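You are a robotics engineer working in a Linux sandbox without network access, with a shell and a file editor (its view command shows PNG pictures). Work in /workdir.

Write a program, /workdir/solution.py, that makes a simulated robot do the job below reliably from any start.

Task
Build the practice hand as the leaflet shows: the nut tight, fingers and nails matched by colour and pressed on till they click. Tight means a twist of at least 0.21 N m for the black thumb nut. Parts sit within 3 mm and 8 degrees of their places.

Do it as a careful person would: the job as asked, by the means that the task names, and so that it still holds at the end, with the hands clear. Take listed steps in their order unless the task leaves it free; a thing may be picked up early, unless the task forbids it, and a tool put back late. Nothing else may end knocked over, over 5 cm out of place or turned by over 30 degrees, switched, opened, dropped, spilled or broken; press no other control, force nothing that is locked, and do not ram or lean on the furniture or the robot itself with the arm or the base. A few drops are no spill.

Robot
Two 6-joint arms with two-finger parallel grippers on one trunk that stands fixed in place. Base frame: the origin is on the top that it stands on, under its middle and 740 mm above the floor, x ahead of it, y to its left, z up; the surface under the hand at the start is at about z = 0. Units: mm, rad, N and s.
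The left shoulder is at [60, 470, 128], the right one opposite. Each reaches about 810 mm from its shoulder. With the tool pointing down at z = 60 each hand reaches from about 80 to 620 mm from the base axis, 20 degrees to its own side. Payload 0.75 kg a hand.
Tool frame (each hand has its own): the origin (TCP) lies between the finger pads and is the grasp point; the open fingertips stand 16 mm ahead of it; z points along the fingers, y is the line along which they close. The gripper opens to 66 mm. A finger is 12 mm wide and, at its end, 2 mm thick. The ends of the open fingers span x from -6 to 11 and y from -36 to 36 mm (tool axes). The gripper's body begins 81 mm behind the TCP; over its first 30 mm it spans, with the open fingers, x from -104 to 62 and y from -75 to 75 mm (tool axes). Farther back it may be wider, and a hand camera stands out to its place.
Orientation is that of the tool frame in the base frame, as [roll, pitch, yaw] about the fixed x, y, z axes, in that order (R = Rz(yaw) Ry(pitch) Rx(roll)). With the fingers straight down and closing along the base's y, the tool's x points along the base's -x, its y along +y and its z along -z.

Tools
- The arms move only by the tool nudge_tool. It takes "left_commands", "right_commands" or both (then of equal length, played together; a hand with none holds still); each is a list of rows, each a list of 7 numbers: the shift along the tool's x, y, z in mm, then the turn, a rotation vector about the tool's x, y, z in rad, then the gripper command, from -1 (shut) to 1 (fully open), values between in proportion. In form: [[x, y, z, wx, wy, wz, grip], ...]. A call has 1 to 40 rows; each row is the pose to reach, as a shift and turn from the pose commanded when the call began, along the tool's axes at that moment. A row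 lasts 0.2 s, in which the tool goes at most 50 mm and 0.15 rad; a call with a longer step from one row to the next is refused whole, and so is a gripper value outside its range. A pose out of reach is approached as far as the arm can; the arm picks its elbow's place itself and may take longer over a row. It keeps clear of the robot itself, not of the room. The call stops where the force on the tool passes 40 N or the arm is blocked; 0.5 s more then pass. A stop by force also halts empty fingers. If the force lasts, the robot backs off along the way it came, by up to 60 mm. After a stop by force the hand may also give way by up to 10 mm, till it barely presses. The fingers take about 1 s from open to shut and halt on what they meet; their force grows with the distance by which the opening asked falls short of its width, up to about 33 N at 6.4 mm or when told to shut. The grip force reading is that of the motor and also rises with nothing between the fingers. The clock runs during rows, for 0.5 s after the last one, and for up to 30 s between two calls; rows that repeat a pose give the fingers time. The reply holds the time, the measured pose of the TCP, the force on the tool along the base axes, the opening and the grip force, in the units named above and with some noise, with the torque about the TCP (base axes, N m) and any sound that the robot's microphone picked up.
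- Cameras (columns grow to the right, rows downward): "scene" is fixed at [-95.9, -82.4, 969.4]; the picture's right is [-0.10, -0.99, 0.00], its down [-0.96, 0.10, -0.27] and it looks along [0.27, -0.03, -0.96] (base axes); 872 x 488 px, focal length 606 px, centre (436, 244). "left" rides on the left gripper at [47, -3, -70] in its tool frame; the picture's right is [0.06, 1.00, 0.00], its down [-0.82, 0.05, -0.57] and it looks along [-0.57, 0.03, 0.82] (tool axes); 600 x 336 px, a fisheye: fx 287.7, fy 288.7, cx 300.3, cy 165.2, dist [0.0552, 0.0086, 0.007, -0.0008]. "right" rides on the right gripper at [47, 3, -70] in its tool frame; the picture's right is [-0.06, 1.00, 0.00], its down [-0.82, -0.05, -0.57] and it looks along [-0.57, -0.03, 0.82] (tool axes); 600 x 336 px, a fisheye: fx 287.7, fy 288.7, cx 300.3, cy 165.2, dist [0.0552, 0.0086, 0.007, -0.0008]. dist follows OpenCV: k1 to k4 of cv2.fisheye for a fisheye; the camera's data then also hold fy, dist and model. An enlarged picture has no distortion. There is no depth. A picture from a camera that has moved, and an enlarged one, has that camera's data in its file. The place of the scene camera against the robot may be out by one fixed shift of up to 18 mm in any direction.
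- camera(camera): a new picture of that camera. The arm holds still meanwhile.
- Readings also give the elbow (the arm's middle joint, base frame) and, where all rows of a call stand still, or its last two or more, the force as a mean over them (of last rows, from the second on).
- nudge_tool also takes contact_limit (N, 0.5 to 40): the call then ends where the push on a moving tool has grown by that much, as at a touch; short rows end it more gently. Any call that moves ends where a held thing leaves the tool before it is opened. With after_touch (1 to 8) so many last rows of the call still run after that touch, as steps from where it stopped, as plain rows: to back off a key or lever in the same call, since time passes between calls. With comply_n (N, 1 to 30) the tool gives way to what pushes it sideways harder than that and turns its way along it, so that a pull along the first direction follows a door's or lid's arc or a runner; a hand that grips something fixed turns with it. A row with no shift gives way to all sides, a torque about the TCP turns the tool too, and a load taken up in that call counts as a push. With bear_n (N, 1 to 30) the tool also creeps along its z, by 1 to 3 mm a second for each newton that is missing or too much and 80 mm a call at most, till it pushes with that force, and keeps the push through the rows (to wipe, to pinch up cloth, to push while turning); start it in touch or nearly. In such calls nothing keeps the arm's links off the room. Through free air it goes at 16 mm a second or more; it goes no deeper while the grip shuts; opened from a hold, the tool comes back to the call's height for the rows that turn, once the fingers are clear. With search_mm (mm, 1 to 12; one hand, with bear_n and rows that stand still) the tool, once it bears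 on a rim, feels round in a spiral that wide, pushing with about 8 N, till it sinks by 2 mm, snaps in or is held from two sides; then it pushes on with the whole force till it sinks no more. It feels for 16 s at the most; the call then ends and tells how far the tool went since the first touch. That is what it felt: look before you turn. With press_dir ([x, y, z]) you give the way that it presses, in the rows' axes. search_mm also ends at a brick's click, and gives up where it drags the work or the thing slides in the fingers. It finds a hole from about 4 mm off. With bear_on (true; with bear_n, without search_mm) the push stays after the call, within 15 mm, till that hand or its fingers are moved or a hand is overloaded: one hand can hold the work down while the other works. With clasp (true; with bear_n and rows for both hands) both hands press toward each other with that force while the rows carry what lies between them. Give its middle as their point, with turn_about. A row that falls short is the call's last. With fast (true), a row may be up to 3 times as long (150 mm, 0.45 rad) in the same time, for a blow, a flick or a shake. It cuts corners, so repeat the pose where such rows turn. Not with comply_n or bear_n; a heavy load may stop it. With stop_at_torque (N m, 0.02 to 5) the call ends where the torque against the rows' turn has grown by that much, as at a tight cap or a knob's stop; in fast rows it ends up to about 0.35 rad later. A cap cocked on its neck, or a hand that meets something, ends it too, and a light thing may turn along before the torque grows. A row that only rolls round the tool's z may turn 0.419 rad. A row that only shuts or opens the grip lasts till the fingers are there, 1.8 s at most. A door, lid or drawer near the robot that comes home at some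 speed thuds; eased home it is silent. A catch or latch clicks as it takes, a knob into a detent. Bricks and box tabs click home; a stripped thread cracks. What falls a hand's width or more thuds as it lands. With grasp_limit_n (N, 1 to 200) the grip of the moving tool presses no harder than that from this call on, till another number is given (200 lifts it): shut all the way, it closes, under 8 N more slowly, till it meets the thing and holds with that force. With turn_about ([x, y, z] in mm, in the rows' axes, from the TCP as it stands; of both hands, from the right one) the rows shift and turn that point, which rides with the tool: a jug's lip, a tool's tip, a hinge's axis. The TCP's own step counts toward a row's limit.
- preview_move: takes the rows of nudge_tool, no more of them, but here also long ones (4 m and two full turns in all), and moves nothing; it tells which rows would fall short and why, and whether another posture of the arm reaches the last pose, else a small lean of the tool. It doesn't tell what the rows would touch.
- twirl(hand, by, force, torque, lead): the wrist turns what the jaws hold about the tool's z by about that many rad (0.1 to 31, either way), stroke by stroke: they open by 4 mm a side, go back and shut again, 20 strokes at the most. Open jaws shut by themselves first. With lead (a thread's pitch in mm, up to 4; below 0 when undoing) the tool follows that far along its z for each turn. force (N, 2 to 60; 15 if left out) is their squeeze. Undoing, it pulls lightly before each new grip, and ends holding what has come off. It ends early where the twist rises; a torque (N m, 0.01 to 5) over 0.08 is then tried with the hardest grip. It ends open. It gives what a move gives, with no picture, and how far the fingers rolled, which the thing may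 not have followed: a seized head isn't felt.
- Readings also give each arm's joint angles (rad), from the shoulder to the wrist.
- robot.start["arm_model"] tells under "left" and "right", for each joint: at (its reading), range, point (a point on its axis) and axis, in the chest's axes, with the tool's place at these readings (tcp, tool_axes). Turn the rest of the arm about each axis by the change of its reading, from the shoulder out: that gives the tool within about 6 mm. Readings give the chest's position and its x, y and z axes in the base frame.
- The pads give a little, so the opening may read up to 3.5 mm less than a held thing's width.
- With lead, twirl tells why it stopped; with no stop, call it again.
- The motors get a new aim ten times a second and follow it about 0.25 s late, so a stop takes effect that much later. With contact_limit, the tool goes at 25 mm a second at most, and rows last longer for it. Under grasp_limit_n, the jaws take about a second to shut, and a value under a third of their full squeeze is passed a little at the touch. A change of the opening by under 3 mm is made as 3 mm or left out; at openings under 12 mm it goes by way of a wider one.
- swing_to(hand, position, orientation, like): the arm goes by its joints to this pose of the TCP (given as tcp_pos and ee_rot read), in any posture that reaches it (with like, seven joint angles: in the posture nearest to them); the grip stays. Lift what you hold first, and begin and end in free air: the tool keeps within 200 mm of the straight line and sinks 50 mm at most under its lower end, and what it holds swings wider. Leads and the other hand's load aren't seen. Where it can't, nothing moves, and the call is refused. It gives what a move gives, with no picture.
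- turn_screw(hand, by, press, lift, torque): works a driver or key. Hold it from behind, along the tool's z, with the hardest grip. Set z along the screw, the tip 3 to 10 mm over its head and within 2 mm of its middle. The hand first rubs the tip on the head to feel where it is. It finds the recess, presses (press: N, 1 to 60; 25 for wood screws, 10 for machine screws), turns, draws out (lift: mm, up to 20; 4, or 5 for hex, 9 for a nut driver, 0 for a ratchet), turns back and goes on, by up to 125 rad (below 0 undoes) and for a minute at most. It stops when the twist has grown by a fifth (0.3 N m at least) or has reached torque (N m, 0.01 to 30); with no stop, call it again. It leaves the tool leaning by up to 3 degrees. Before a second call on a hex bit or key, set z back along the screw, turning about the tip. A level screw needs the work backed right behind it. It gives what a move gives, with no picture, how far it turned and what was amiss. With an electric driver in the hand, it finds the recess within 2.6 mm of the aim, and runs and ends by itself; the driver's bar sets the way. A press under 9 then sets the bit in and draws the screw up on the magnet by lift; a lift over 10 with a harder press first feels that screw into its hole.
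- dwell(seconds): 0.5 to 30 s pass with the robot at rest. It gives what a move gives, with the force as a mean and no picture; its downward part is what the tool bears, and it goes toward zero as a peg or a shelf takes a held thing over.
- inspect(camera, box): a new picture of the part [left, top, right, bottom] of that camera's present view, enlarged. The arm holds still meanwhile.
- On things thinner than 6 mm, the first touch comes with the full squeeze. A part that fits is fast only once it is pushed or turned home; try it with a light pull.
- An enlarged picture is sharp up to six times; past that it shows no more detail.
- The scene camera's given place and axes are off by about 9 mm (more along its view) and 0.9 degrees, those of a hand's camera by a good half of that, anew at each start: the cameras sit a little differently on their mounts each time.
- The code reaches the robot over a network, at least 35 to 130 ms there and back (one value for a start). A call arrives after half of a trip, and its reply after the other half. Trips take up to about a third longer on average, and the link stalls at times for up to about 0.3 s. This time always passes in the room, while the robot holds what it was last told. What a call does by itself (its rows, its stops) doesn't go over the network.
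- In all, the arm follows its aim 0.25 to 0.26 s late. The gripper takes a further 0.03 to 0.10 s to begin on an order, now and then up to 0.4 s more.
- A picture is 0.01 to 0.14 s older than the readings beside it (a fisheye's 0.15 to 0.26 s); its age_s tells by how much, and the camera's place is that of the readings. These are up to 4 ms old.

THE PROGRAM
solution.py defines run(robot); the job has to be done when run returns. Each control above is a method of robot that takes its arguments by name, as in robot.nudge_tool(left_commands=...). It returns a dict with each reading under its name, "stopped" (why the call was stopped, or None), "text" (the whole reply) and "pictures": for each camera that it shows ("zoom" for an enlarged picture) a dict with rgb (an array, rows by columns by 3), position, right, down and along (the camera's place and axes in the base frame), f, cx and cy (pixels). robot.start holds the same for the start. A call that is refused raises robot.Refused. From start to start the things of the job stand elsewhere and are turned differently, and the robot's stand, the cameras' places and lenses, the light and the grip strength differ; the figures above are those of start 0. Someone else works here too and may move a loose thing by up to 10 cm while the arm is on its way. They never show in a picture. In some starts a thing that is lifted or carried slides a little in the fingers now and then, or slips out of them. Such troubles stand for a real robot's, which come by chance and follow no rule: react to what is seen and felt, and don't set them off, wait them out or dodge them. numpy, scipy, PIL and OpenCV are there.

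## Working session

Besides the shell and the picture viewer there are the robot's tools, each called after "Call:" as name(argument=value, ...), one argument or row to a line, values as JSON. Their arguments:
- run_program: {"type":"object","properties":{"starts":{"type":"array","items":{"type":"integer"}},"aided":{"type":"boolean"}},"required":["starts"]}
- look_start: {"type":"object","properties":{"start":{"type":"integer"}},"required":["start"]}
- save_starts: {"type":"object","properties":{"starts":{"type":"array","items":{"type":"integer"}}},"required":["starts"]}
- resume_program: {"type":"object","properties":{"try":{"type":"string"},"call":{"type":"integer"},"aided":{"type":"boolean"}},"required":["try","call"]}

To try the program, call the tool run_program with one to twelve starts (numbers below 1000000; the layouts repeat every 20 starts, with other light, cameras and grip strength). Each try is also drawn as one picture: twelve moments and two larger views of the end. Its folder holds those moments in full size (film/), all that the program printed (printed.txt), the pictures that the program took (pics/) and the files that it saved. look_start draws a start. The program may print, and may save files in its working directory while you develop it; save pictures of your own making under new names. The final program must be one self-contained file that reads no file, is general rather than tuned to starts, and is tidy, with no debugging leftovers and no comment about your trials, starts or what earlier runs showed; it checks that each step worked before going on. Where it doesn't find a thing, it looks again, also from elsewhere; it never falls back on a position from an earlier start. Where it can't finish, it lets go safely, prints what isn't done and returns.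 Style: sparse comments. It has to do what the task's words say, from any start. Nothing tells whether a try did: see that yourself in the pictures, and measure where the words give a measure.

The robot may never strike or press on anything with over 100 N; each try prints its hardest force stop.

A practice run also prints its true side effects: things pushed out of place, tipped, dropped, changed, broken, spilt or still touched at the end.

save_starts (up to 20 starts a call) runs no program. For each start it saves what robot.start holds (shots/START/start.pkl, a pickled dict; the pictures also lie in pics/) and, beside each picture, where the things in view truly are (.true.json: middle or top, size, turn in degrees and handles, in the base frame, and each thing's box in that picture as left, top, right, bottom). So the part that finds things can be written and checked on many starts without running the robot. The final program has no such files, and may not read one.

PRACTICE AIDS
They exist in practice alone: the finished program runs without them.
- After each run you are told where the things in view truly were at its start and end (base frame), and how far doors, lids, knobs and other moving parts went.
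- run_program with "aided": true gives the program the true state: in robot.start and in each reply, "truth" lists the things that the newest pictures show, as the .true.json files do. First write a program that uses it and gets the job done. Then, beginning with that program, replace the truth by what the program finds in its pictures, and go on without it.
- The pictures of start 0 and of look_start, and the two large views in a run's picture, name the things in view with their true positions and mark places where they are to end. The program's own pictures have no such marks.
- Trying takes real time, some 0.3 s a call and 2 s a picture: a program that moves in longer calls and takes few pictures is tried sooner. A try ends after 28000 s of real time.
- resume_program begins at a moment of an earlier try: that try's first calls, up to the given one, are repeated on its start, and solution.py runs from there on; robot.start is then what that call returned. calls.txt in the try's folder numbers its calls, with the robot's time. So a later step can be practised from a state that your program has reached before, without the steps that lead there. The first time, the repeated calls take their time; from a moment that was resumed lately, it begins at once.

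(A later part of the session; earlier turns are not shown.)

```bash
cd /workdir/src; cat vision.py
```

```text
# ---------------------------------------------------------------- pictures

class Picture:
    def __init__(self, p):
        self.f, self.centre = p["f"], np.array([p["cx"], p["cy"]]) - .5
        self.log = np.log(cv2.GaussianBlur(p["rgb"].astype(np.float32), (0, 0), .8) + 12)
        self.size = np.array(p["rgb"].shape[1::-1])

    def project(self, X):
        return X[..., :2] / np.maximum(X[..., 2:], 1e-3) * self.f + self.centre

    def shows(self, p, border=4):
        return (p > border).all(-1) & (p < self.size - border).all(-1)

    def read(self, p):
        p = p.astype(np.float32)
        return cv2.remap(self.log, p[..., 0], p[..., 1], cv2.INTER_LINEAR, borderMode=cv2.BORDER_REPLICATE)


class View:
    """Pictures from one camera pose, with the (features, pose) pairs that may stand in their way."""

    def __init__(self, pictures, cam, others=()):
        self.pictures, self.cam, self.others = sorted(pictures, key=lambda p: -p.f), cam, list(others)

    def behind(self, others):
        return View(self.pictures, self.cam, self.others + list(others))

    def colours(self, P):
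        X = apply(inv(self.cam), P).reshape(-1, 3)
        out = np.full(X.shape, np.nan, np.float32)
        todo = np.flatnonzero(X[:, 2] > 5)
        for pic in self.pictures:
            p = pic.project(X[todo])
            ok = pic.shows(p, 1)
            p = np.rint(p[ok]).astype(int)
            out[todo[ok]] = pic.log[p[:, 1], p[:, 0]]
            todo = todo[~ok]
        return out.reshape(np.shape(P))


def camera_pose(p):
    return pose(Rot.from_matrix(np.array([p["right"], p["down"], p["along"]]).T).as_matrix(), p["position"])


def fisheye_pixel(c, u, v):
    r = max(np.hypot(u, v), 1e-9)
    t = np.arctan(r)
    d = t * np.polyval([*c["dist"][::-1], 1], t * t) / r
    return c["cx"] + c["f"] * u * d, c["cy"] + c["fy"] * v * d


def fisheye_ray(c, x, y):
    a, b = (x - c["cx"]) / c["f"], (y - c["cy"]) / c["fy"]
    t = d = max(np.hypot(a, b), 1e-9)
    for _ in range(8):
        t = d / np.polyval([*c["dist"][::-1], 1], t * t)
    return a * np.tan(t) / d, b * np.tan(t) / d


def fisheye_box(c, X):
    """A strip of the fisheye picture whose enlargement, a square, holds the camera-frame points."""
    uv = np.clip(X[:, :2] / np.maximum(X[:, 2:], 5), -1.5, 1.5)
    lo, hi = uv.min(0), uv.max(0)
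    u, v = (lo + hi) / 2
    v = np.clip(v, -.58, .58)
    s = min(max(hi[0] - u, hi[1] - v, v - lo[1], .14), 1.6)
    u = np.clip(u, s - 1.65, 1.65 - s)
    x0, x1, y = fisheye_pixel(c, u - s, v)[0], fisheye_pixel(c, u + s, v)[0], fisheye_pixel(c, u, v)[1]
    gain = .7 * c["f"] / (1 + u * u + v * v + s * s)
    for _ in range(14):
        y, x0 = np.clip(y, 5, 331), np.clip(x0, 0, 585)
        x1 = np.clip(x1, x0 + 12, 600)
        box = [x0, y - 5, x1, y + 5]
        P = np.array([fisheye_ray(c, a, b) for a in box[::2] for b in box[1::2]])
        x0 += gain * (u - s - P[:, 0].min())
        x1 += gain * (u + s - P[:, 0].max())
        y += gain * (v - (P[:, 1].min() + P[:, 1].max()) / 2)
    return [int(round(k)) for k in box]


# ---------------------------------------------------------------- edge fitting

class Feature:
    """A flat loop, or the outline of a convex solid. Outward across its edge, tone . log(rgb) rises;
    blend is the weight of a change of any kind. Without a tone it only hides things.
    bore is the radius of a hole that goes from the loop right through the part."""

    def __init__(self, name, verts, tone=None, solid=True, step=1.5, sigma=.08, keep=None, blend=0., bore=0.):
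        self.name, self.verts, self.tone, self.solid = name, np.asarray(verts, float), tone, solid
        self.step, self.sigma, self.keep, self.blend, self.bore = step, sigma, keep, blend, bore
        self.planes = np.unique(ConvexHull(self.verts).equations.round(5), axis=0) if solid else None

    def moved(self, T):
        keep = self.keep and (lambda P: self.keep(apply(inv(T), P)))
        return Feature(self.name, apply(T, self.verts), self.tone, self.solid, self.step, self.sigma, keep, self.blend)

    def outline(self, T):
        """Vertices in clockwise order in the picture, for the part at T in the camera's frame."""
        X = apply(T, self.verts)
        d = unit(X.mean(0))
        if (X @ d).min() < 1:
            return None
        if not self.solid:
            facing = unit(np.cross(X - X[0], np.roll(X, -1, 0) - X[0]).sum(0)) @ d < -.15
            return self.verts[::-1] if facing else None
        a = unit(np.cross([0, 1, .01], d))
        return self.verts[ConvexHull(np.c_[X @ a, X @ np.cross(d, a)] / (X @ d)[:, None]).vertices]

    def samples(self, T):
        V = None if self.tone is None else self.outline(T)
        if V is None:
            return np.zeros((0, 3)), np.zeros((0, 3))
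        P, along = walk(V, self.step)
        ok = self.keep(P) if self.keep else slice(None)
        return P[ok], along[ok]


def walk(V, step):
    sides = np.roll(V, -1, 0) - V
    ends = np.r_[0, np.cumsum(np.linalg.norm(sides, axis=1))]
    n = max(int(ends[-1] / step), 6)
    s = (np.arange(n) + .5) * ends[-1] / n
    k = np.searchsorted(ends, s) - 1
    return V[k] + unit(sides[k]) * (s - ends[k])[:, None], unit(sides[k])


def hidden(X, things, margin=.4, skip=None):
    """Which camera-frame points lie behind a solid of the (features, pose) pairs, or in line with a jaw."""
    out = np.zeros(len(X), bool)
    near = 1 - (4 * margin + .5) / np.linalg.norm(X, axis=1)
    for feats, T in things:
        back = inv(T)
        eye, P = back[:3, 3], apply(back, X)
        blocked = np.ones(len(X), bool)
        for f in (f for f in feats if f.bore):
            middle = f.verts.mean(0)
            passes = [eye + (P - eye) * np.minimum((z - eye[2]) / (P[:, 2:] - eye[2] - 1e-9), 1) for z in (0, middle[2])]
            blocked &= np.linalg.norm((passes - middle)[..., :2], axis=2).max(0) > f.bore - margin
        for f in feats:
            if f.solid and f is not skip:
                a = f.planes[:, :3] @ eye + f.planes[:, 3] - margin
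                b = (P - eye) @ f.planes[:, :3].T
                t = -a / np.where(np.abs(b) < 1e-9, 1e-9, b)
                enter = np.where(b < 0, t, 0).max(1)
                out |= blocked & (enter < np.where(b >= 0, t, np.inf).min(1)) & (enter < near + (f.name == "jaw"))
    return out


def sample_edges(view, feats, T, margin):
    """Rows of: point, direction, tone, blend, sigma and feature number, for the edges in sight."""
    back = inv(view.cam)
    rows = [np.zeros((0, 12))]
    for k, f in enumerate(feats):
        P, along = f.samples(back @ T)
        if len(P):
            ok = ~hidden(apply(back @ T, P), [(feats, back @ T)], .1, f)
            rows.append(np.c_[P, along, np.tile([*f.tone, f.blend, f.sigma, k], (len(P), 1))][ok])
    S = np.vstack(rows)
    X = apply(back @ T, S[:, :3])
    return S[(X[:, 2] > 10) & ~hidden(X, [(f, back @ U) for f, U in view.others], margin)]


def response(slope, S):
    return np.einsum("nsc,nc->ns", slope, S[:, 6:9]) + S[:, 9:10] * np.sqrt(np.square(slope).mean(2))


def find_edges(view, S, T, reach):
    """Searches across each sampled edge, reach mm either way; gives the plane through the eye and what it finds."""
    T = inv(view.cam) @ T
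    X, X2 = apply(T, S[:, :3]), apply(T, S[:, :3] + .1 * S[:, 3:6])
    n = len(X)
    plane, strength, grain, seen = np.zeros((n, 3)), np.zeros(n), np.ones(n), np.zeros(n, bool)
    for pic in view.pictures:
        k = np.flatnonzero(pic.shows(pic.project(X)) & ~seen)
        if len(k) == 0:
            continue
        seen[k] = True
        p = pic.project(X[k])
        t = unit(pic.project(X2[k]) - p)
        out = np.c_[t[:, 1], -t[:, 0]]
        m = unit(np.cross(X[k], X2[k]))
        px_mm = pic.f / X[k, 2] / np.hypot(m[:, 0], m[:, 1])
        span = np.maximum(reach * px_mm, 2.5)
        half = int(np.clip(span.max(), 5, 24))
        step = np.maximum(span / half, .5)
        line = p[:, None] + (np.arange(-half - 2, half + 3) * step[:, None])[..., None] * out[:, None]
        profile = sum(pic.read(line + a * t[:, None]) for a in (-1.5, 0, 1.5)) / 3
        slope = (profile[:, 2:] - profile[:, :-2]) / np.minimum(step, 1.5)[:, None, None]
        g = response(slope, S[k])
        peak = np.where((g[:, 1:-1] >= g[:, :-2]) & (g[:, 1:-1] >= g[:, 2:]), g[:, 1:-1], 0)
        places, r = np.arange(-half, half + 1), np.arange(len(k))
        best = np.argmax(peak * np.exp(-.7 * (places / half) ** 2), 1)
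        # the logarithm finds an edge in any light, but shifts it toward the dark side
        g = response(slope * np.exp(profile[:, 1:-1] - profile[r, best + 2, None]), S[k])
        top = np.argmax(np.where(np.abs(places + half - best[:, None]) * step[:, None] <= 2, g[:, 1:-1], -9), 1)
        a, b, c = g[r, top], g[r, top + 1], g[r, top + 2]
        d = (top - half + np.clip((c - a) / np.maximum(2 * (2 * b - a - c), 1e-6), -.5, .5)) * step
        q = (p + d[:, None] * out - pic.centre) / pic.f
        plane[k] = unit(np.c_[out, -(q * out).sum(1)])
        strength[k], grain[k] = peak[r, best], np.maximum(step / 2, 1) / px_mm
    return plane @ view.cam[:3, :3].T, strength, grain, seen


class Fit:
    def __init__(self, T, cov, names, good):
        self.T, self.cov, self.names, self.good = T, cov, names, good

    def count(self, *names):
        return int(self.good[np.isin(self.names, names)].sum() if names else self.good.sum())

    def share(self, *names):
        return self.count(*names) / max(np.isin(self.names, names).sum() if names else len(self.names), 6)

    def spread(self, point=(0, 0, 0)):
        J = np.c_[np.eye(3), np.cross(np.eye(3), point).T]
        return np.sqrt(np.diag(J @ self.cov @ J.T))


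def fit(views, feats, T, prior, reach=3., centre=None, pivot=(0, 0, 0)):
    """Refines a part's pose T. prior: sigmas (mm, degrees) of the pivot about the pose centre, in the part's axes."""
    A = np.eye(6)
    A[:3, 3:] = np.cross(np.eye(3), pivot).T
    W0 = A.T @ np.diag(1 / np.square(np.r_[prior[:3], np.multiply(prior[3:], DEG)])) @ A
    centre = T if centre is None else centre
    reaches = [reach, reach]
    while reaches[-1] > .5:
        reaches.append(max(reaches[-1] * .55, .5))
    for reach in reaches + [.5]:
        rows = []
        for view in views:
            S = sample_edges(view, feats, T, .3 + reach / 3)
            m, strength, grain, seen = find_edges(view, S, T, reach)
            rows.append(np.c_[S[:, :3], m, m @ view.cam[:3, 3], np.hypot(S[:, 10], .35 * grain),
                              np.clip(strength / EDGE_FLOOR - 1, 0, 1), S[:, 11]][seen])
        E = np.vstack(rows)
        P, m, level, sigma, trust = E[:, :3], E[:, 3:6], E[:, 6], E[:, 7], E[:, 8]
        for cut in (2 * reach, reach, reach * .6, reach * .4):
            e = (apply(T, P) * m).sum(1) - level
            w = trust * np.clip(1 - (e / np.maximum(cut, 3 * sigma)) ** 2, 0, 1) ** 2 / (sigma ** 2 + (reach / 10) ** 2)
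            local = m @ T[:3, :3]
            J = np.c_[local, np.cross(P, local)]
            H = J.T @ (J * w[:, None]) / 4 + W0
            T = T @ twist(-np.linalg.solve(H, J.T @ (w * e) / 4 + W0 @ untwist(inv(centre) @ T)))
    names = np.array([f.name for f in feats])[E[:, 9].astype(int)]
    return Fit(T, np.linalg.inv(H), names, (trust > .3) & (np.abs(e) < 2.5 * sigma))


EDGE_FLOOR = .04


# ---------------------------------------------------------------- coarse search

def probes(loop, gap, tone, n, weight=1., keep=None):
    """Rows of: point inside, point outside, tone and weight, round an anticlockwise flat loop."""
    P, along = walk(loop, np.linalg.norm(np.roll(loop, -1, 0) - loop, axis=1).sum() / (n + .5))
    out = np.cross(along, [0, 0, 1]) * gap
    rows = np.c_[P - out, P + out, np.tile([*tone, 0], (len(P), 1))]
    rows = rows[keep(P)] if keep else rows
    rows[:, 9] = weight / len(rows)
    return rows


def contrast(view, rows, poses):
    """How well the probes match at each pose, from -1 to 1."""
    out = []
    for k in range(0, len(poses), 2000):
        T = poses[k:k + 2000]
        a, b = (view.colours(P @ T[:, :3, :3].transpose(0, 2, 1) + T[:, None, :3, 3]) for P in (rows[:, :3], rows[:, 3:6]))
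        c = np.nan_to_num(np.einsum("npc,pc->np", b - a, rows[:, 6:9]))
        out.append(np.tanh(c / .25) @ rows[:, 9] / rows[:, 9].sum())
    return np.concatenate(out)


def scatter(sigma, n, about=(0, 0, 0)):
    v = RANDOM.normal(size=(n, 6)) * np.r_[sigma[:3], np.multiply(sigma[3:], DEG)]
    v[0] = 0
    D = np.tile(np.eye(4), (n, 1, 1))
    D[:, :3, :3] = Rot.from_rotvec(v[:, 3:]).as_matrix()
    D[:, :3, 3] = v[:, :3] + about - D[:, :3, :3] @ np.asarray(about, float)
    return D


def best_poses(view, rows, poses, count, apart):
    """Numbers of the best matching poses that differ from each other."""
    score = contrast(view, rows, poses)
    order = np.argsort(-score)[:600]
    marks = rows[::max(len(rows) // 6, 1), :3] @ poses[order, :3, :3].transpose(0, 2, 1) + poses[order, None, :3, 3]
    out = []
    while len(order) and len(out) < count:
        out.append(order[0])
        far = np.linalg.norm(marks - marks[0], axis=2).max(1) > apart
        order, marks = order[far], marks[far]
    return out


def polish(view, rows, T, sigma, about):
    for scale in (1, .6, .35):
        poses = T @ scatter(np.multiply(sigma, scale), 250, about)
        poses = poses[np.argsort(-contrast(view, rows, poses))[:8]]
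        T = poses[0] @ twist(np.mean([untwist(inv(poses[0]) @ U) for U in poses], 0))
    return T


def round_spots(view, area, z, radius, tone, count):
    """Middles of the clearest round patches at height z; area is x0, x1, y0, y1."""
    xs, ys = np.meshgrid(np.arange(*area[:2]), np.arange(*area[2:]))
    level = np.einsum("yxc,c->yx", view.colours(np.stack([xs, ys, np.full(xs.shape, z)], -1)), tone)
    pad, gap = int(radius * 1.5 + 3), max(1.5, .3 * radius)
    level = np.pad(level, pad, constant_values=np.nan)
    score = np.zeros(xs.shape, np.float32)
    for d in ring(0, 0, 0, 1, 12):
        (i, j), (k, m) = (pad + np.rint(d[1::-1] * r).astype(int) for r in (radius - gap, radius + gap))
        c = level[k:k + xs.shape[0], m:m + xs.shape[1]] - level[i:i + xs.shape[0], j:j + xs.shape[1]]
        score += np.tanh(np.nan_to_num(c) / .3)
    score = cv2.GaussianBlur(score, (0, 0), .8)
    peaks = np.argwhere((score >= cv2.dilate(score, np.ones((7, 7), np.uint8))) & (score > 1.5))
    peaks = peaks[np.argsort(-score[tuple(peaks.T)])[:count]]
    return [np.array([xs[i, j], ys[i, j], z]) for i, j in peaks]


RANDOM = np.random.default_rng(0)
```

```bash
cd /workdir/src; cat parts.py arm.py
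```

```text
# ---------------------------------------------------------------- the parts (mm, each in its own frame)

DARK, LIGHT, SKIN, NONE = (1 / 3,) * 3, (-1 / 3,) * 3, (-.6, 0, .6), (0, 0, 0)
TONES = {"blue": (.6, 0, -.6), "green": (.5, -.7, .2), "yellow": (0, -.7, .7), "orange": (-.6, 0, .6),
         "pink": (-.5, 1, -.5)}
HUES = dict(zip(TONES, (208, 105, 60, 22, 330)))
PEGS = {c: flat(x, y, 0, a * DEG) for c, (x, y, a) in zip(TONES, (
    (-47.1, 48, 122), (-106.5, 35.35, 156), (-113.25, 12.1, 172), (-113.25, -12.1, 188), (-106.5, -35.35, 204)))}
SLOT_AT = dict(zip(TONES, (38, 54, 63, 57, 40)))
FINGER_WIDTH = dict(zip(TONES, (18.3, 16.7, 16.7, 16.3, 15.1)))
POSTS = ((-86, 20, 37.7), (-86, -20, 37.7), (-66.7, 79.4, 41.7), (-154.9, 56.9, 41.7), (-174.5, 20.8, 41.7),
         (-168.6, -19.85, 41.7), (-142.1, -51.2, 41.7))
PIN, BOARD_TOP, PLATE_TOP, STUD_TOP, NAIL_STAND = -37, 8, 18, 80, 22


class Part:
    """features: what is fitted; probes, marks: what is searched for; keys: features that must match;
    period: the turn after which it looks the same; home: its place in its parent's frame."""

    def __init__(self, name, features, probes, marks, keys, period=360, parent=None, home=None, colour=None):
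        self.name, self.features, self.probes, self.marks = name, features, np.vstack(probes), marks
        self.keys, self.period, self.parent, self.home, self.colour = keys, period * DEG, parent, home, colour
        V = np.vstack([f.verts for f in features])
        self.hull = V[ConvexHull(V).vertices]
        self.middle = (V.min(0) + V.max(0)) / 2
        self.size = np.linalg.norm(V - self.middle, axis=1).max()

    def match(self, result):
        return np.prod([result.share(*key.split()) for key in self.keys]) ** (1 / len(self.keys))


def hole(x, z, r, tone=DARK, blend=0.):
    return Feature("hole", ring(x, 0, z, r), tone, False, 1, blend=blend, bore=r)


def make_plate():
    edge = rect(-84.5, 0, 17.6, 235, 190, 19.8)
    F = [Feature("edge", prism(edge, BOARD_TOP), DARK, step=4, sigma=.15)]
    for x, y, z in POSTS:
        F += [Feature("post", prism(ring(x, y, z - .5, 4.5, 20), 16), DARK, step=2, sigma=.15,
                      keep=lambda P, z=z: (P[:, 2] > 19) & (P[:, 2] < z - 2)),
              Feature("top", ring(x, y, z, 3.5, 20), LIGHT, False, 2, .2)]
    for x, top, dark, r in ((0, STUD_TOP, 52, 3), (PIN, 61, 48, 2.4)):
        F += [Feature("post", prism(ring(x, 0, top - 1, 4, 20), 16), DARK, step=2, sigma=.15,
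                      keep=lambda P, z=dark: (P[:, 2] > 19) & (P[:, 2] < z)),
              Feature("stud" if x == 0 else "pin", ring(x, 0, top, r), LIGHT, False, .6)]
    return Part("plate", F, [probes(rect(-84.5, 0, 14, 235, 190, 20), gap, DARK, 36) for gap in (5, 14)], [],
                ["edge", "post top"])


def make_block():
    pink = TONES["pink"]
    F = [Feature("edge", prism(rect(0, 0, 19.9, 73.8, 45.8), .1), pink, step=2)]
    F += [hole(x, 20, 4.6) for x in (-18.5, 18.5)]
    P = [probes(rect(0, 0, 13, 74, 46), 6, pink, 24, 2)] + [probes(ring(x, 0, 20, 4.6), 2.5, DARK, 6) for x in (-18.5, 18.5)]
    return Part("pink block", F, P, [((18.5, 0, 20), 4.6, DARK), ((0, 0, 16), 29, pink)], ["edge", "hole"], 180,
                PLATE, shift(PIN / 2, 0, PLATE_TOP))


def make_palm():
    back = [section(x, w, 0, h, .12, y) for x, y, w, h in
            ((-10, 0, 55, 22), (-55, -2.3, 73.4, 17.5), (-90, -.3, 80.4, 16.9), (-98, 0, 67, 16.8), (-103.3, 0, 23.6, 16.5))]
    wrist = [section(20.7, 35, 3.3, 18.7, .12), section(15.7, 48.3, 0, 22, .12), section(-12, 50.4, 0, 22, .12)]
    F = [hole(0, 22, 4.55), hole(PIN, 22, 4.55),
         Feature("edge", np.vstack(wrist), SKIN, step=2, sigma=.4, keep=lambda P: P[:, 0] > -3),
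         Feature("edge", np.vstack(back), SKIN, step=3, sigma=.4,
                 keep=lambda P: (P[:, 0] < -57) | ((P[:, 1] < 0) & (P[:, 0] < -14))),
         Feature("ball", prism(np.array([[-50, 30, 0], [-31, 44, 0], [-8, 25, 0], [-30, 10, 0]]), 18))]
    P = [probes(ring(x, 0, 22, 4.5), 2.5, DARK, 6, 1.5) for x in (0, PIN)]
    for c, T in PEGS.items():
        peg = np.vstack([rect(0, 0, 10.7, 6.4, 3.5, .2, 2), prism(rect(0, 0, 10.2, 7.4, 4.5, .6, 2), 3.7)])
        F += [Feature("peg", peg, TONES[c], step=.8, keep=lambda P: P[:, 2] > 4.7).moved(T),
              Feature("tab", prism(rect(-.2, 0, 3.7, 24, 12.6, .8, 2), 0), SKIN, sigma=.2, keep=lambda P: P[:, 0] > 0).moved(T)]
        P.append(probes(apply(T, rect(0, 0, 8, 8, 6)), 2.5, TONES[c], 6))
    return Part("palm", F, P, [((x, 0, 22), 4.5, DARK) for x in (0, PIN)], ["hole", "peg"], 360, PLATE, shift(z=38))


def make_washer():
    F = [Feature("edge", prism(ring(0, 0, 2, 11, 36), 0), NONE, step=1.2, blend=1),
         hole(0, 2, 4.3, NONE, 1)]
    P = [probes(ring(0, 0, 2, 11), 2, LIGHT, 12), probes(ring(0, 0, 2, 4.3), 2, DARK, 8)]
    return Part("washer", F, P, [((0, 0, 2), 11, LIGHT), ((0, 0, 2), 4.3, DARK)], ["edge", "hole"], 0, PLATE, shift(z=60))


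def make_nut():
    F = [Feature("edge", prism(ring(0, 0, 15, 15, 12), 5), np.multiply(DARK, .5), blend=.6),
         Feature("face", ring(0, 0, 15, 15, 12), NONE, False, 2, blend=1),
         hole(0, 15, 4.3, np.multiply(DARK, .5), .8), Feature("hub", prism(ring(0, 0, 5, 8, 12), 0))]
    P = [probes(ring(0, 0, 10.5, 15.3), 5, DARK, 16, 2), probes(ring(0, 0, 15, 4.3), 2, DARK, 8)]
    return Part("thumb nut", F, P, [((0, 0, 10.5), 15.3, DARK)], ["edge", "hole"], 30, PLATE, shift(z=62))


def make_finger(c):
    s, w = SLOT_AT[c], FINGER_WIDTH[c]
    body = [section(x, k * w, z0, z1, .66) for x, k, z0, z1 in
            ((-8.6, .75, 2.1, 14.8), (-6.1, 1, 0, 16.6), (s / 2, 1.02, 0, 16.3), (s - 10, .95, 0, 14.3))]
    tip = [section(s + x, k * w, z0, z1, .66) for x, k, z0, z1 in
           ((-12, .95, 0, 12), (4, .94, 0, 12), (8.5, .83, .7, 11.3), (11.7, .43, 3.5, 9.2))]
    F = [Feature("dot", ring(0, 0, 16.8, 3.95), np.multiply(TONES[c], .7), False, 1, blend=.4),
         Feature("slot", rect(s, 0, 12, 8.58, 4.55), DARK, False, 1, blend=.3),
         Feature("edge", np.vstack(body), SKIN, sigma=.3, keep=lambda P: P[:, 0] < s - 12),
         Feature("edge", np.vstack(tip), SKIN, sigma=.3, keep=lambda P: P[:, 0] > s - 6)]
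    P = [probes(ring(0, 0, 16.8, 4), 2, TONES[c], 8), probes(rect(s, 0, 12, 8.4, 4.4), 2, DARK, 8),
         probes(rect(s / 2 + 1.5, 0, 9, s + 21, w + 1, 6), 3.5, SKIN, 16)]
    return Part(c + " finger", F, P, [((0, 0, 16.8), 4, TONES[c]), ((s, 0, 12), 3.2, DARK)], ["dot", "slot"],
                360, PALM, shift(z=4) @ PEGS[c], c)


def make_nail(finger):
    c, V = finger.colour, []
    for x in np.array([0, .3, 1, 2.5, 5, 8, 12, 16, 22, 30]) * 29.7 / 30:
        wide, high = (np.sqrt(max(1 - (1 - min(x / r, 1)) ** 2, 1e-4)) for r in (13.2, 7.9))
        wide *= 7.88 * (1 - .06 * max(x / 29.7 - .45, 0))
        V += [[x - NAIL_PEG, wide * np.sign(np.cos(a)) * abs(np.cos(a)) ** .93, .3 + 5.8 * high * abs(np.sin(a)) ** 1.67]
              for a in np.linspace(0, np.pi, 13)]
    V = np.array(V)
    rim = V[ConvexHull(V[:, :2]).vertices] * [1, 1, 0] + [0, 0, 2]
    return Part(c + " nail", [Feature("edge", V, TONES[c], step=1)], [probes(rim, gap, TONES[c], 20) for gap in (1.5, 3)],
                [((15.5 - NAIL_PEG, 0, 2), 12, TONES[c])], ["edge"], 360, finger, shift(SLOT_AT[c], 0, 12), c)


def jaws(width, tone=DARK):
    """The gripper as its own camera sees it, in the tool's frame."""
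    tip = [[x, y, 16] for x in (-2.7, 8.35) for y in (0, 1.56)]
    end = [[x, y, -14] for x in (-13.5, 13.32) for y in (3.06, 15.13)]
    wedge = tip + [np.multiply(b, 2) - a for a, b in zip(tip, end)]
    root = [[x, y, z] for x in (-28, 26) for y in (7, 44) for z in (-30, -80)]
    F = [Feature("rail", prism(rect(-42, 0, -76, 124, 200), -110))]
    for side in (-1, 1):
        a, b, c = ((np.array(V, float) + [0, width / 2 - .1, 0]) * [1, side, 1] for V in (tip + end, wedge, root))
        F += [Feature("jaw%d" % side, a, tone, step=.7, keep=lambda P: P[:, 2] > -8)] if tone else \
            [Feature("jaw", b), Feature("jaw", c)]
    return F


NAIL_PEG = 10.1
PLATE = make_plate()
BLOCK, PALM, WASHER, NUT = make_block(), make_palm(), make_washer(), make_nut()
FINGERS = [make_finger(c) for c in TONES]
NAILS = [make_nail(f) for f in FINGERS]


# ---------------------------------------------------------------- the arms

DOWN = pose(np.diag([-1., 1, -1]))
TIP = np.array([2.8, 0, 16])
UPPER, FORE, HAND, CROOK = np.hypot(60, 300), 300, 200, np.arctan2(60, 300)
LOW = np.array([-3.0, -1.75, .45, -1.5, .15, -3.0])
HIGH = np.array([3.0, 1.19, 3.05, 1.5, 2.17, 3.0])


class Trouble(Exception):
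    pass


def forward(q, jacobian=False):
    """The tool's pose from the shoulder."""
    R, p, axes, points = np.eye(3), np.zeros(3), [], []
    for angle, axis, link in zip(q, (2, 1, 1, 2, 1, 2), ((0, 0, 0), (60, 0, 300), (0, 0, FORE), (0, 0, 0), (0, 0, 0), (0, 0, HAND))):
        axes.append(R[:, axis])
        points.append(p)
        c, s = np.cos(angle), np.sin(angle)
        R = R @ ([[c, -s, 0], [s, c, 0], [0, 0, 1]] if axis == 2 else [[c, 0, s], [0, 1, 0], [-s, 0, c]])
        p = p + R @ link
    return np.vstack([np.cross(axes, p - np.array(points)).T, np.array(axes).T]) if jacobian else pose(R, p)


def inverse(T):
    x, y, z = T[:3, 3] - HAND * T[:3, 2]
    bend = np.arccos(np.clip((x * x + y * y + z * z - UPPER ** 2 - FORE ** 2) / (2 * UPPER * FORE), -1, 1))
    waist, elbow = np.arctan2(y, x), bend + CROOK
    shoulder = np.arctan2(np.hypot(x, y), z) - np.arctan2(FORE * np.sin(bend), UPPER + FORE * np.cos(bend)) - CROOK
    M = (rz(waist) @ ry(shoulder + elbow)).T @ T[:3, :3]
    return np.array([waist, shoulder, elbow, np.arctan2(M[1, 2], M[0, 2]), np.arccos(np.clip(M[2, 2], -1, 1)),
                     np.arctan2(M[2, 1], -M[2, 0])])


def down(x, y, z, yaw=0., lean=0.):
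    """Tool pose with the fingertips at x, y, z; at yaw 0 the camera is on the -x side, and lean lowers it."""
    return flat(x, y, z, yaw) @ pose(ry(-lean)) @ DOWN @ shift(*-TIP)


class Arm:
    """q: motor angles as read; aim: as commanded. base, offset and mount turn them into true poses."""

    def __init__(self, robot, name):
        self.robot, self.name, self.side = robot, name, 1 if name == "left" else -1
        self.shoulder = shift(60, 470 * self.side, 128)
        self.lens = robot.start["pictures"][name]
        self.given_mount = pose(ry(-35.08 * DEG) @ rz(np.pi / 2), (47, -2.7 * self.side, -70))
        self.given_mount[:3, :3] = rz(-3.425 * DEG * self.side) @ self.given_mount[:3, :3]
        self.base, self.offset, self.mount = self.shoulder, np.zeros(6), self.given_mount
        self.slack = np.array([[-2.5, -34, -15, -3, -4, -4], [2.5, -4, 0, 3, 8, 4]]) / 1000
        self.clicked = False
        self.take(robot.start)
        self.aim, self.lead, self.adrift, self.grip, self.squeeze = self.q, np.zeros(6), True, self.width / 33 - 1, 200

    def take(self, reply):
        R = Rot.from_euler("xyz", reply[self.name + "_ee_rot"]).as_matrix()
        self.q = inverse(inv(self.shoulder) @ pose(R, reply[self.name + "_tcp_pos"]))
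        self.width = reply[self.name + "_width"]
        self.force = np.array(reply.get(self.name + "_mean force", reply[self.name + "_force"]))
        self.torque = np.array(reply[self.name + "_torque"])
        self.reply = reply
        for sound in re.findall(r"\b(snap|click|pop)", " ".join(re.findall(r"heard:.*", reply["text"]))):
            self.clicked = sound != "pop"
        return reply

    def pose_at(self, q):
        return self.base @ forward(q + self.offset)

    @property
    def tool(self):
        return self.pose_at(self.q)

    @property
    def tip(self):
        return apply(self.tool, TIP)

    def solve(self, T):
        q = inverse(inv(self.base) @ T) - self.offset
        q[5] = wrap(q[5])
        if min(abs(q[5]), abs(self.q[5])) > 2.93:
            q[5] = self.q[5] + wrap(q[5] - self.q[5])
        return np.clip(q, LOW - .01, HIGH + .01)

    def margin(self, T, roll=0.):
        """How far (rad) the joints stay from their limits at this pose, if the roll may be that far off."""
        q = inverse(inv(self.base) @ T) - self.offset
        q[5] = max(abs(wrap(q[5])) - roll, 0)
        return min(np.minimum(q - LOW, HIGH - q).min(), q[2] + self.offset[2] - LOW[2])

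    def send(self, path, **options):
        back = inv(forward(self.aim))
        rows = [[*untwist(back @ forward(q)).tolist(), float(self.grip)] for q in path]
        reply = self.take(self.robot.nudge_tool(**{self.name + "_commands": rows}, **options))
        self.aim = np.array(path[-1])
        if reply["stopped"] or "out of reach" in reply["text"] or "bear_n" in options:
            self.lose_aim()
        return reply

    def lose_aim(self):
        self.aim, self.adrift = self.q + self.slack.mean(0), True

    def resync(self):
        """After a stop the commanded pose is unknown; a swing to where the tool is sets it anew."""
        if self.adrift:
            aim = np.clip(self.q + self.slack.mean(0), -3.04, 3.04)
            T = self.shoulder @ forward(aim)
            like = np.insert(aim * ([-1, 1, 1, -1, 1, -1] if self.side > 0 else 1), 2, 0)
            try:
                self.take(self.robot.swing_to(hand=self.name, position=T[:3, 3].tolist(), like=like.tolist(),
                                              orientation=Rot.from_matrix(T[:3, :3]).as_euler("xyz").tolist()))
                self.aim, self.adrift = aim, False
            except self.robot.Refused:
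                pass

    def line(self, start, T, speed):
        """Motor angles, a row each, that take the fingertips straight to T; the roll stays within its range."""
        A, goal = self.pose_at(start), self.solve(T)
        a, b = apply(A, TIP), apply(T, TIP)
        n = int(1.5 * max(norm(b - a) / speed, np.abs(goal - start).max() / .09, norm(logr(A[:3, :3].T @ T[:3, :3])) / .11)) + 1
        path = []
        for s in np.arange(1, n) / n:
            s = s * s * (3 - 2 * s)
            z = unit(A[:3, 2] * (1 - s) + T[:3, 2] * s)
            x = unit(np.cross([0, 1, .01], z))
            q = self.solve(pose(np.c_[x, np.cross(z, x), z], a * (1 - s) + b * s - TIP[2] * z))
            path.append(np.r_[q[:5], start[5] * (1 - s) + goal[5] * s])
        return path + [goal]

    def play(self, path, **options):
        rows, last = [], self.aim
        for q in path:
            step = untwist(inv(forward(last)) @ forward(q))
            n = int(max(norm(step[:3]) / 45, norm(step[3:]) / .14)) + 1
            rows += [last + (q - last) * k / n for k in range(1, n + 1)]
            last = q
        for k in range(0, len(rows), 40):
            reply = self.send(rows[k:k + 40], **options)
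            if reply["stopped"]:
                break
        return reply

    def move(self, *poses, speed=36., hold=1, free=True):
        """Through the poses; each joint's command runs ahead by its friction, which moves in free air measure."""
        path = [self.q]
        for T in poses:
            path += self.line(path[-1], T, speed)
        path = np.array(path)
        lag, aims = np.clip(self.aim - self.q, *self.slack), []
        for step, q in zip(np.diff(path, axis=0), path[1:]):
            lag = np.clip(lag + 2 * step, *self.slack)
            aims.append(q + lag)
        reply = self.play(aims + aims[-1:] * hold)
        if free and hold and not self.adrift:
            late = path[-1] - path[max(len(path) - 5, 0)]
            self.learn(np.where(np.abs(late) > .02, np.sign(late), 0))
        return not reply["stopped"]

    def learn(self, way):
        surprise = np.clip(self.aim - self.q - np.where(way > 0, self.slack[1], self.slack[0]), -PLAY, PLAY) * np.abs(way)
        self.slack = self.slack + surprise * np.where([way < 0, way > 0], .5, .3)
        width = np.clip(self.slack[1] - self.slack[0], .6 * PLAY, 1.6 * PLAY)
        self.slack = np.where(way > 0, [self.slack[1] - width, self.slack[1]], [self.slack[0], self.slack[0] + width])

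    def miss(self, T, point=TIP):
        """How far a point of the tool is beside its place at T, and how far above it."""
        e = apply(self.tool, point) - apply(T, point)
        return norm(e[:2]), e[2]

    def settle(self, T, point=TIP, within=1., rise=12., tries=12):
        """The joints move in jerks, so the tool comes down on T again and again until it stands well."""
        goal = self.solve(T)
        back = self.solve(shift(z=rise) @ T) - goal
        way = np.where(back < 0, 1, -1)
        back -= .003 * way
        for k in range(tries):
            near, far = np.where(way > 0, self.slack[::-1], self.slack)
            path = [goal + back + lag for lag in (far, far, (near + far) / 2)]
            if self.play(path + [goal + near + back * s for s in (1, .8, .6, .4, .2, 0, 0)])["stopped"]:
                return False
            self.lead = near
            self.learn(way)
            side, height = self.miss(T, point)
            if side < within * (1 + k / 8) and abs(height) < 2.5 and norm(logr(T[:3, :3].T @ self.tool[:3, :3])) < .7 * DEG:
                return True
        return False

    def sink(self, *poses, speed=2.5, **options):
        """Goes on from where it settled, with the same lead in each joint."""
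        path = [self.aim - self.lead]
        for T in poses:
            change = self.solve(T) - path[-1]
            n = int(max(norm(apply(T, TIP) - apply(self.pose_at(path[-1]), TIP)) / speed, np.abs(change).max() / .03)) + 1
            path += [path[-1] + change * k / n for k in range(1, n + 1)]
        return not self.play([q + self.lead for q in path[1:] + path[-1:]], **options)["stopped"]

    def rest(self):
        """Takes the lead out of the command, so that friction holds every joint where it is."""
        self.play([self.q + self.slack.mean(0)] * 2)

    def roll(self, angle, step, drop=0., **options):
        """Turns the wrist to a joint angle, going drop mm down on the way."""
        goal = self.solve(shift(z=-drop) @ self.pose_at(self.aim)) if drop else self.aim
        path = np.linspace(self.aim, np.r_[goal[:5], angle], int(abs(angle - self.aim[5]) / step) + 2)[1:]
        return all(not self.send(path[k:k + 40], **options)["stopped"] for k in range(0, len(path), 40))

    def press(self, direction, force, search=0):
        """Pushes along a direction with so many newtons; with search, feels round for a way in."""
        options = {"search_mm": search} if search else {}
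        along = self.pose_at(self.aim)[:3, :3].T @ direction
        return self.send([self.aim] * (3 if search else 12), bear_n=force, press_dir=along.tolist(), **options)

    def jaws_to(self, width, squeeze=None):
        self.grip = float(np.clip(width / 33 - 1, -1, 1))
        options = {} if squeeze in (None, self.squeeze) else {"grasp_limit_n": squeeze}
        self.squeeze = squeeze or self.squeeze
        self.send([self.aim] * 3, **options)

    def look(self, *regions, wide=False):
        """An enlarged picture for each set of points; q follows what the picture's own reading says."""
        boxes = [fisheye_box(self.lens, apply(inv(self.tool @ self.mount), P)) for P in regions] + [[0, 0, 600, 336]] * wide
        shots = [self.robot.inspect(camera=self.name, box=box)["pictures"]["zoom"] for box in boxes]
        self.q = inverse(inv(self.shoulder) @ camera_pose(shots[0]) @ inv(self.given_mount))
        return View([Picture(p) for p in shots], self.tool @ self.mount, [(jaws(self.width, None), self.tool)])


PLAY = np.array([5, 30, 15, 6, 12, 8]) / 1000
```

```bash
cd /workdir/src; cat job.py
```

```text
# ---------------------------------------------------------------- the job

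class Job:
    def __init__(self, robot):
        self.robot = robot
        self.left, self.right = Arm(robot, "left"), Arm(robot, "right")
        self.scene_lens = robot.start["pictures"]["scene"]
        self.scene_cam = camera_pose(self.scene_lens)
        self.at, self.built = {}, {PLATE: np.eye(4)}

    # ------------------------------------------------------------ looking

    def park(self, arm):
        arm.resync()
        x, y, z = arm.tip
        rest = down(310, 420 * arm.side, 230)
        if norm(arm.tip - apply(rest, TIP)) > 30:
            arm.move(*[shift(z=150 - z) @ arm.tool] * int(z < 120), rest)

    def scene(self, *areas):
        c, pictures = self.scene_lens, []
        size = np.array(c["rgb"].shape[1::-1])
        for x0, x1, y0, y1 in areas:
            X = apply(inv(self.scene_cam), [[x, y, 15] for x in (x0, x1) for y in (y0, y1)])
            p = np.clip(X[:, :2] / X[:, 2:] * c["f"] + [c["cx"], c["cy"]], 0, size)
            if np.ptp(p, axis=0).min() > 10:
                box = [int(k) for k in (*p.min(0), *p.max(0))]
                pictures.append(Picture(self.robot.inspect(camera="scene", box=box)["pictures"]["zoom"]))
        return View(pictures, self.scene_cam)

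    def find_plate(self):
        view = self.scene((40, 460, -330, 290))
        grid = np.mgrid[130:360:8, -160:130:8, -40:41:4].reshape(3, -1).T
        found = search_plate(view, np.array([flat(x, y, 0, a * DEG) @ shift(84.5) for x, y, a in grid]))
        if PLATE.match(found) < .4:
            raise Trouble("the plate was not found")
        x, y = apply(found.T, PLATE.middle)[:2]
        view = self.scene((x - 135, x + 135, y - 120, y + 120))
        found = fit([view], PLATE.features, found.T, (20, 20, 20, .7, .7, 5), 3, levelled(found.T, PLATE.middle), PLATE.middle)
        eye, middle = self.scene_cam[:3, 3], apply(found.T, PLATE.middle)
        middle = eye + (middle - eye) * (PLATE.middle[2] - eye[2]) / (middle[2] - eye[2])
        self.at[PLATE] = flat(*middle, yaw_of(found.T)) @ shift(*-PLATE.middle)
        self.scene_cam = self.at[PLATE] @ inv(found.T) @ self.scene_cam

    def calibrate(self, arm):
        plate, sightings, mount = self.at[PLATE], [], None
        arm.jaws_to(30)
        stations = {"right": ((-90, -70, 170, 50, -15), (-110, -170, 110, 90, 0), (-130, -10, 120, -10, -10),
                              (-20, -50, 125, 100, 0), (-170, -90, 130, 30, 0), (-100, -40, 150, -60, -15)),
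                    "left": ((-90, 100, 170, -60, -15), (-170, 170, 110, -50, 0), (-30, 170, 120, -120, 0),
                             (-60, 50, 130, 0, 20), (-110, 120, 140, -90, 10), (-120, 70, 150, 0, -15))}
        for x, y, z, yaw, lean in stations[arm.name]:
            arm.move(plate @ down(x, y, z, yaw * DEG, lean * DEG))
            if mount is None:
                if not calibrate_camera(arm):
                    continue
                mount = arm.mount
            view = arm.look(around(PLATE, plate, 8 if sightings else 45))
            errors = scatter((4, 4, 4, 1, 1, 1), 500) if sightings else scatter((16, 16, 14, 4, 4, 3), 8000)
            found = search_plate(view, view.cam @ errors @ inv(view.cam) @ plate)
            if PLATE.match(found) > GOOD and found.count() > 100:
                sightings.append((arm.q, plate @ inv(found.T) @ view.cam))
                calibrate_joints(arm, sightings, mount)
            if len(sightings) == 4:
                break
        self.park(arm)
        if len(sightings) < 2:
            raise Trouble(f"the {arm.name} camera could not make out the jaws and the plate")
        arm.sightings = sightings

    def survey(self, parts):
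        for arm in (self.left, self.right):
            self.park(arm)
        view = self.scene(*[(x, x + 265, y, y + 470) for x in (-30, 205) for y in (-470, -40)])
        for part in parts:
            found = search(view, part, (-20, 440, -450, 420), floor_of(part), self.in_use(part))
            if found:
                self.at[part] = found.T

    def in_use(self, part):
        """Places where a look-alike of the part is already fitted."""
        kind = FINGERS if part in FINGERS else ()
        return [(apply(self.at[PLATE] @ T, p.middle), 15) for p, T in self.built.items() if p in kind and p is not part]

    def things(self, *apart):
        loose = [(p.features, T) for p, T in self.at.items() if p not in self.built and p not in apart]
        return loose + [(p.features, self.at[PLATE] @ T) for p, T in self.built.items() if p not in apart]

    def assembly(self):
        return [f.moved(T) for p, T in self.built.items() for f in p.features]

    # ------------------------------------------------------------ moving

    def room(self, arm, T, width, *apart):
        """Clearance of the gripper at T: 1 is ample, 0 is touching."""
        tips = [(x, s * (width / 2 + y), z) for s in (-1, 1) for x, y, z in JAW_POINTS]
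        P = apply(T, np.vstack([tips, BODY_POINTS]))
        x, y, z = apply(arm.shoulder @ inv(arm.base), P).T
        gap = np.min([(395 + .66 * z - x) / 1.2, np.hypot(x, y) - np.where(z < 30, 55, 35),
                      np.hypot(x - 60, np.abs(y) - 470) - np.where(z < 35, 125, 80)], axis=0)
        gap[len(tips):] = np.minimum(gap[len(tips):], P[len(tips):, 2] - BOARD_TOP)
        for feats, U in self.things(*apart):
            local = apply(inv(U), P)
            for f in feats:
                if f.solid:
                    gap = np.minimum(gap, (local @ f.planes[:, :3].T + f.planes[:, 3]).max(1))
        return min(gap[:len(tips)].min() / 4, gap[len(tips):].min() / 20, 1)

    def travel(self, arm, T, height):
        """Up, across with the fingertips at least at height, and down to T."""
        a, b = arm.tip, apply(T, TIP)
        if norm((a - b)[:2]) < 15 and norm(logr(arm.tool[:3, :3].T @ T[:3, :3])) < .25:
            return arm.move(T)
        if a[2] < height - 3:
            arm.move(shift(z=height - a[2]) @ arm.tool, hold=0)
        arm.resync()
        return arm.move(*[shift(z=height - b[2]) @ T] * int(b[2] < height - 3), T)

    # ------------------------------------------------------------ picking up

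    def choose_grip(self, arm, part, options, opening):
        """options: the tool's pose in the part's frame, the part's pose where it is to go, and a cost."""
        def worth(option):
            grip, goal, cost = option
            T = self.at[part] @ grip
            reach = min(arm.margin(T, .22), arm.margin(shift(z=60) @ T, .22), arm.margin(goal @ grip),
                        arm.margin(shift(z=max(35, 95 - goal[2, 3])) @ goal @ grip))
            room = min(self.room(arm, T, opening, part), self.room(arm, goal @ grip, opening, *self.at) + .5)
            return min(reach / .12, room) - cost - .3 * tilt_of(T @ DOWN)
        return max(options, key=worth)[:2]

    def look_for(self, arm, part, margin):
        x, y, _ = apply(self.at[part], part.middle)
        view, r = arm.look(around(part, self.at[part], margin)), part.size + margin
        found = search(view, part, (x - r, x + r, y - r, y + r), floor_of(part), self.in_use(part))
        if found and part.match(found) > GOOD:
            self.at[part] = found.T
            return True
        return False

    def pick(self, arm, part, options, width, opening, squeeze=200):
        """Takes the part up; gives its pose in the tool's frame and the goal that goes with the grip."""
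        for attempt in range(6):
            arm.jaws_to(opening, squeeze)
            grip, goal = self.choose_grip(arm, part, options, opening)
            self.travel(arm, shift(z=60) @ self.at[part] @ grip, 110)
            if not self.look_for(arm, part, 14):
                self.survey([part])
                continue
            grip, goal = self.choose_grip(arm, part, options, opening)
            self.travel(arm, shift(z=16) @ self.at[part] @ grip, 70)
            found = refind(arm.look(around(part, self.at[part], 3)), part.features, self.at[part],
                           (1.5, 1.5, 1.5, .4, .4, 1.5), part.middle, part.match)
            if part.match(found) < GOOD:
                continue
            self.at[part] = found.T
            self.descend(arm, arm.pose_at(arm.solve(found.T @ grip)))
            off = untwist(inv(arm.tool) @ found.T @ grip)
            held = twist(off * [1, 0, 1, 0, 1, 0]) @ inv(grip)
            arm.jaws_to(0)
            note('gripped', part.name, arm.width, arm.reply[arm.name + '_grasp_force'], off / np.repeat([1, DEG], 3))
            arm.move(shift(z=25) @ arm.tool, speed=10, free=False)
            held = self.in_hand(arm, part, held, (1.5, 1.5, 1.5, 3, 3, 3))
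            return held, goal
        raise Trouble(f"the {part.name} could not be picked up")

    def descend(self, arm, T):
        """Down on T from well over it, in ever smaller steps, so as not to pass it."""
        arm.settle(shift(z=5) @ T, within=.7)
        for _ in range(12):
            height = arm.miss(T)[1]
            if height < .7:
                break
            arm.sink(shift(z=-max(.7 * height, 1)) @ arm.pose_at(arm.aim - arm.lead))

    def in_hand(self, arm, part, held, sigma, view=None):
        view = view or arm.look(around(part, arm.tool @ held, 4))
        found = refind(view, part.features, arm.tool @ held, sigma, apply(inv(held), TIP), part.match)
        return inv(arm.tool) @ found.T

    # ------------------------------------------------------------ putting on

    def sight(self, arm, part, held, spot):
        """Measures both the held part and the assembly; gives the part's pose in the tool's frame."""
        view = arm.look(around(part, arm.tool @ held, 4), ball(apply(self.at[PLATE], spot), 22), wide=True)
        held = self.in_hand(arm, part, held, (1, 1, 1, 2, 2, 2), view)
        found = refind(view.behind([(part.features, arm.tool @ held)]), self.assembly(), self.at[PLATE],
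                       (2, 2, 1.5, .4, .4, .6), spot)
        self.at[PLATE] = found.T
        return held

    def line_up(self, arm, part, held, home, mouth, rise):
        """Hovers with the part's opening, which meets the assembly at mouth, rise mm over its seat."""
        for height, within in ((10, None), (3.5, 1), (3.5, .45)):
            seat = self.at[PLATE] @ home @ inv(held)
            point = apply(held @ inv(home), np.subtract(mouth, (0, 0, rise)))
            if within:
                arm.settle(shift(z=rise + height) @ seat, point, within)
            else:
                self.travel(arm, shift(z=rise + height) @ seat, 112)
            if within != .45:
                held = self.sight(arm, part, held, mouth)
        return held, seat, point

    def lower(self, arm, seat, point, until, patience):
        """Down toward the seat with a light push; where it catches, it is wriggled so many times."""
        trim, stalls, last = np.zeros(2), 0, np.inf
        while True:
            e = apply(arm.tool, point) - apply(seat, point)
            note('   lower', e, arm.force, stalls)
            stalls = stalls + 1 if e[2] > last - 1.5 else 0
            if e[2] < until + 2.5 * bool(stalls) or stalls > patience + 1 or arm.adrift:
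                return e[2]
            trim, last = np.clip(trim - .5 * e[:2], -3, 3), e[2]
            T = shift(*trim, e[2] - 10 - 4 * min(stalls, 1)) @ seat
            wriggle = [turned(rz(1.5 * DEG * d[0]), apply(T, point)) @ shift(*d) @ T
                       for d in ring(0, 0, 0, min(stalls, 3), 6, stalls)] if stalls > 1 else []
            arm.sink(T, *wriggle, T)

    def verify(self, arm, part, home):
        """Looks from above whether the part sits at home."""
        spot = apply(home, part.middle)
        view = arm.look(around(part, self.at[PLATE] @ home, 8), ball(apply(self.at[PLATE], spot), 70), wide=True)
        self.at[PLATE] = refind(view.behind([(part.features, self.at[PLATE] @ home)]), self.assembly(), self.at[PLATE],
                                (2, 2, 1.5, .4, .4, .6), spot).T
        found = refind(view.behind(self.things(part)), part.features, self.at[PLATE] @ home, (1, 1, 2, 2, 2, 2), part.middle)
        self.built[part] = inv(self.at[PLATE]) @ found.T

    def hover(self, arm, part, held, mouth, rise, aside):
        """Measures the parent from beside the mouth, where the held part leaves that in sight."""
        parent = part.parent
        seat = self.at[PLATE] @ self.built[parent] @ part.home
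        self.travel(arm, seat @ shift(*aside) @ inv(held), 100)
        spot = apply(self.built[parent] @ part.home, mouth)
        view = arm.look(around(part, arm.tool @ held, 4), ball(apply(self.at[PLATE], spot), 22), wide=True)
        held = self.in_hand(arm, part, held, (1, 1, 1, 2, 2, 2), view)
        view = view.behind([(part.features, arm.tool @ held)])
        self.at[PLATE] = refind(view, self.assembly(), self.at[PLATE], (2, 2, 1.5, .4, .4, .6), spot).T
        found = refind(view.behind(self.things(parent, part)), parent.features, self.at[PLATE] @ self.built[parent],
                       (.7, .7, .3, .3, .3, .5), apply(part.home, mouth))
        self.built[parent] = inv(self.at[PLATE]) @ found.T
        return held

    def press_home(self, arm, part, top, gap):
        """Pushes on the part over its peg with the fingertips, ever harder, until it clicks."""
        arm.jaws_to(gap)
        yaw = yaw_of(arm.tool @ DOWN)
        self.verify(arm, part, self.built[part.parent] @ part.home @ shift(z=1.2))
        lean = inv(self.at[PLATE] @ self.built[part]) @ arm.tool
        T = self.at[PLATE] @ self.built[part] @ pose(lean[:3, :3], (0, 0, top)) @ shift(*-TIP)
        arm.settle(shift(z=4) @ T, within=.8)
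        for _ in range(16):
            if arm.clicked or arm.force[2] > 34 or arm.adrift:
                break
            arm.sink(shift(z=-float(np.clip((36 - arm.force[2]) / 3, 2, 5))) @ arm.pose_at(arm.aim - arm.lead))
            note('   press', apply(inv(self.at[PLATE] @ self.built[part]), arm.tip), arm.force, arm.width)
        arm.rest()
        arm.move(shift(z=35) @ arm.tool, free=False)

    def plug(self, arm, part, options, width, opening, squeeze, mouth, rise):
        held, goal = self.pick(arm, part, options, width, opening, squeeze)
        note('held', u6(DOWN @ held))
        held = self.hover(arm, part, held, mouth, rise, (18, 0, 22))
        home = self.built[part.parent] @ part.home
        arm.clicked = False
        for attempt in range(5):
            held, seat, point = self.line_up(arm, part, held, home, apply(home, mouth), rise)
            checkpoint(self, 'hover_' + part.name.replace(' ', '_'))
            if self.lower(arm, seat, point, 2, 0) < rise - 2.5:
                break
        arm.rest()
        arm.jaws_to(width + 4.5)
        arm.move(shift(z=28) @ arm.tool, free=False)
        if not arm.clicked:
            self.press_home(arm, part, *((16.8, 0) if part in FINGERS else (5, 6)))
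        self.verify(arm, part, home)
        print(part.name, arm.clicked, 'sits', u6(inv(home) @ self.built[part]))

    def screw_down(self, arm):
        """Runs the nut down its thread stroke by stroke, and tightens it."""
        for stroke in range(14):
            self.grip_nut(arm, -TIP[0])
            snug = not arm.roll(STROKE, .1, PITCH * (STROKE - arm.q[5]) / 2 / np.pi, stop_at_torque=.12)
            if snug:
                self.grip_nut(arm, -.7)
                if self.tighten(arm):
                    arm.jaws_to(42)
                    return

    def grip_nut(self, arm, offset):
        """Takes the nut across two flats with the wrist wound back."""
        arm.jaws_to(42, 200)
        arm.resync()
        arm.roll(-STROKE, .4)
        nut = self.at[PLATE] @ self.built[NUT]
        view = arm.look(around(NUT, nut, 5))
        nut = refind(view, NUT.features, nut, (2, 2, 1.5, .5, .5, 12), NUT.middle).T
        self.built[NUT] = inv(self.at[PLATE]) @ nut
        turns = [arm.solve(levelled(nut, NUT.middle) @ spun(a) @ down(offset, 0, 6)) for a in range(15, 360, 30)]
        T = arm.pose_at(min(turns, key=lambda q: abs(q[5] + STROKE - .17)))
        side, height = arm.miss(T)
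        note('  nut', u6(self.built[NUT]), side, height)
        if side > .9 or abs(height) > 2:
            arm.settle(T, within=.6)
            arm.rest()
        else:
            arm.roll(arm.solve(T)[5], .1)
        arm.jaws_to(0)

    def tighten(self, arm):
        twists = [0.]
        while len(twists) < 26 and np.mean(twists[-2:]) < TIGHT:
            arm.play([arm.aim + [0, 0, 0, 0, 0, .025]] * 3)
            twists.append(arm.torque[2])
        arm.roll(arm.q[5], .1)
        note('  twists', np.array(twists))
        return np.convolve(twists, [.5, .5]).max() > TIGHT - .07

    def stack(self, arm, part, options, width, opening, squeeze=200):
        held, goal = self.pick(arm, part, options, width, opening, squeeze)
        home = inv(self.at[PLATE]) @ goal
        rise = STUD_TOP - home[2, 3]
        for attempt in range(5):
            held, seat, point = self.line_up(arm, part, held, home, (0, 0, STUD_TOP), rise)
            if self.lower(arm, seat, point, rise - 3, 0) < rise - 3:
                break
        self.lower(arm, seat, point, 4.5 if part is WASHER else 1.5, 4)
        arm.jaws_to(opening)
        arm.move(shift(z=50) @ arm.tool, free=False)
        self.verify(arm, part, home)


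def floor_of(part):
    return NAIL_STAND if part in NAILS else 16 if part is WASHER else BOARD_TOP


STROKE, PITCH, THREAD, TIGHT = 2.9, 1.25, 7.5, .4
JAW_POINTS = [(x + k * dx, y + k * dy, 16 - 10 * k) for x, dx in ((-2.7, -3.6), (2.8, 0), (8.4, 1.7)) for y, dy in ((0, 1), (1.6, 4.5))
              for k in (0, .5, 1, 2, 3)] + [(x, 42, -32) for x in (-23, 26)]
BODY_POINTS = [(x, s * y, z) for s in (-1, 1) for x, y, z in
               ((-40, 75, -81), (30, 75, -81), (-104, 25, -81), (-104, 25, -125), (-70, 25, -81), (66, 22, -58), (70, 22, -100))]
```

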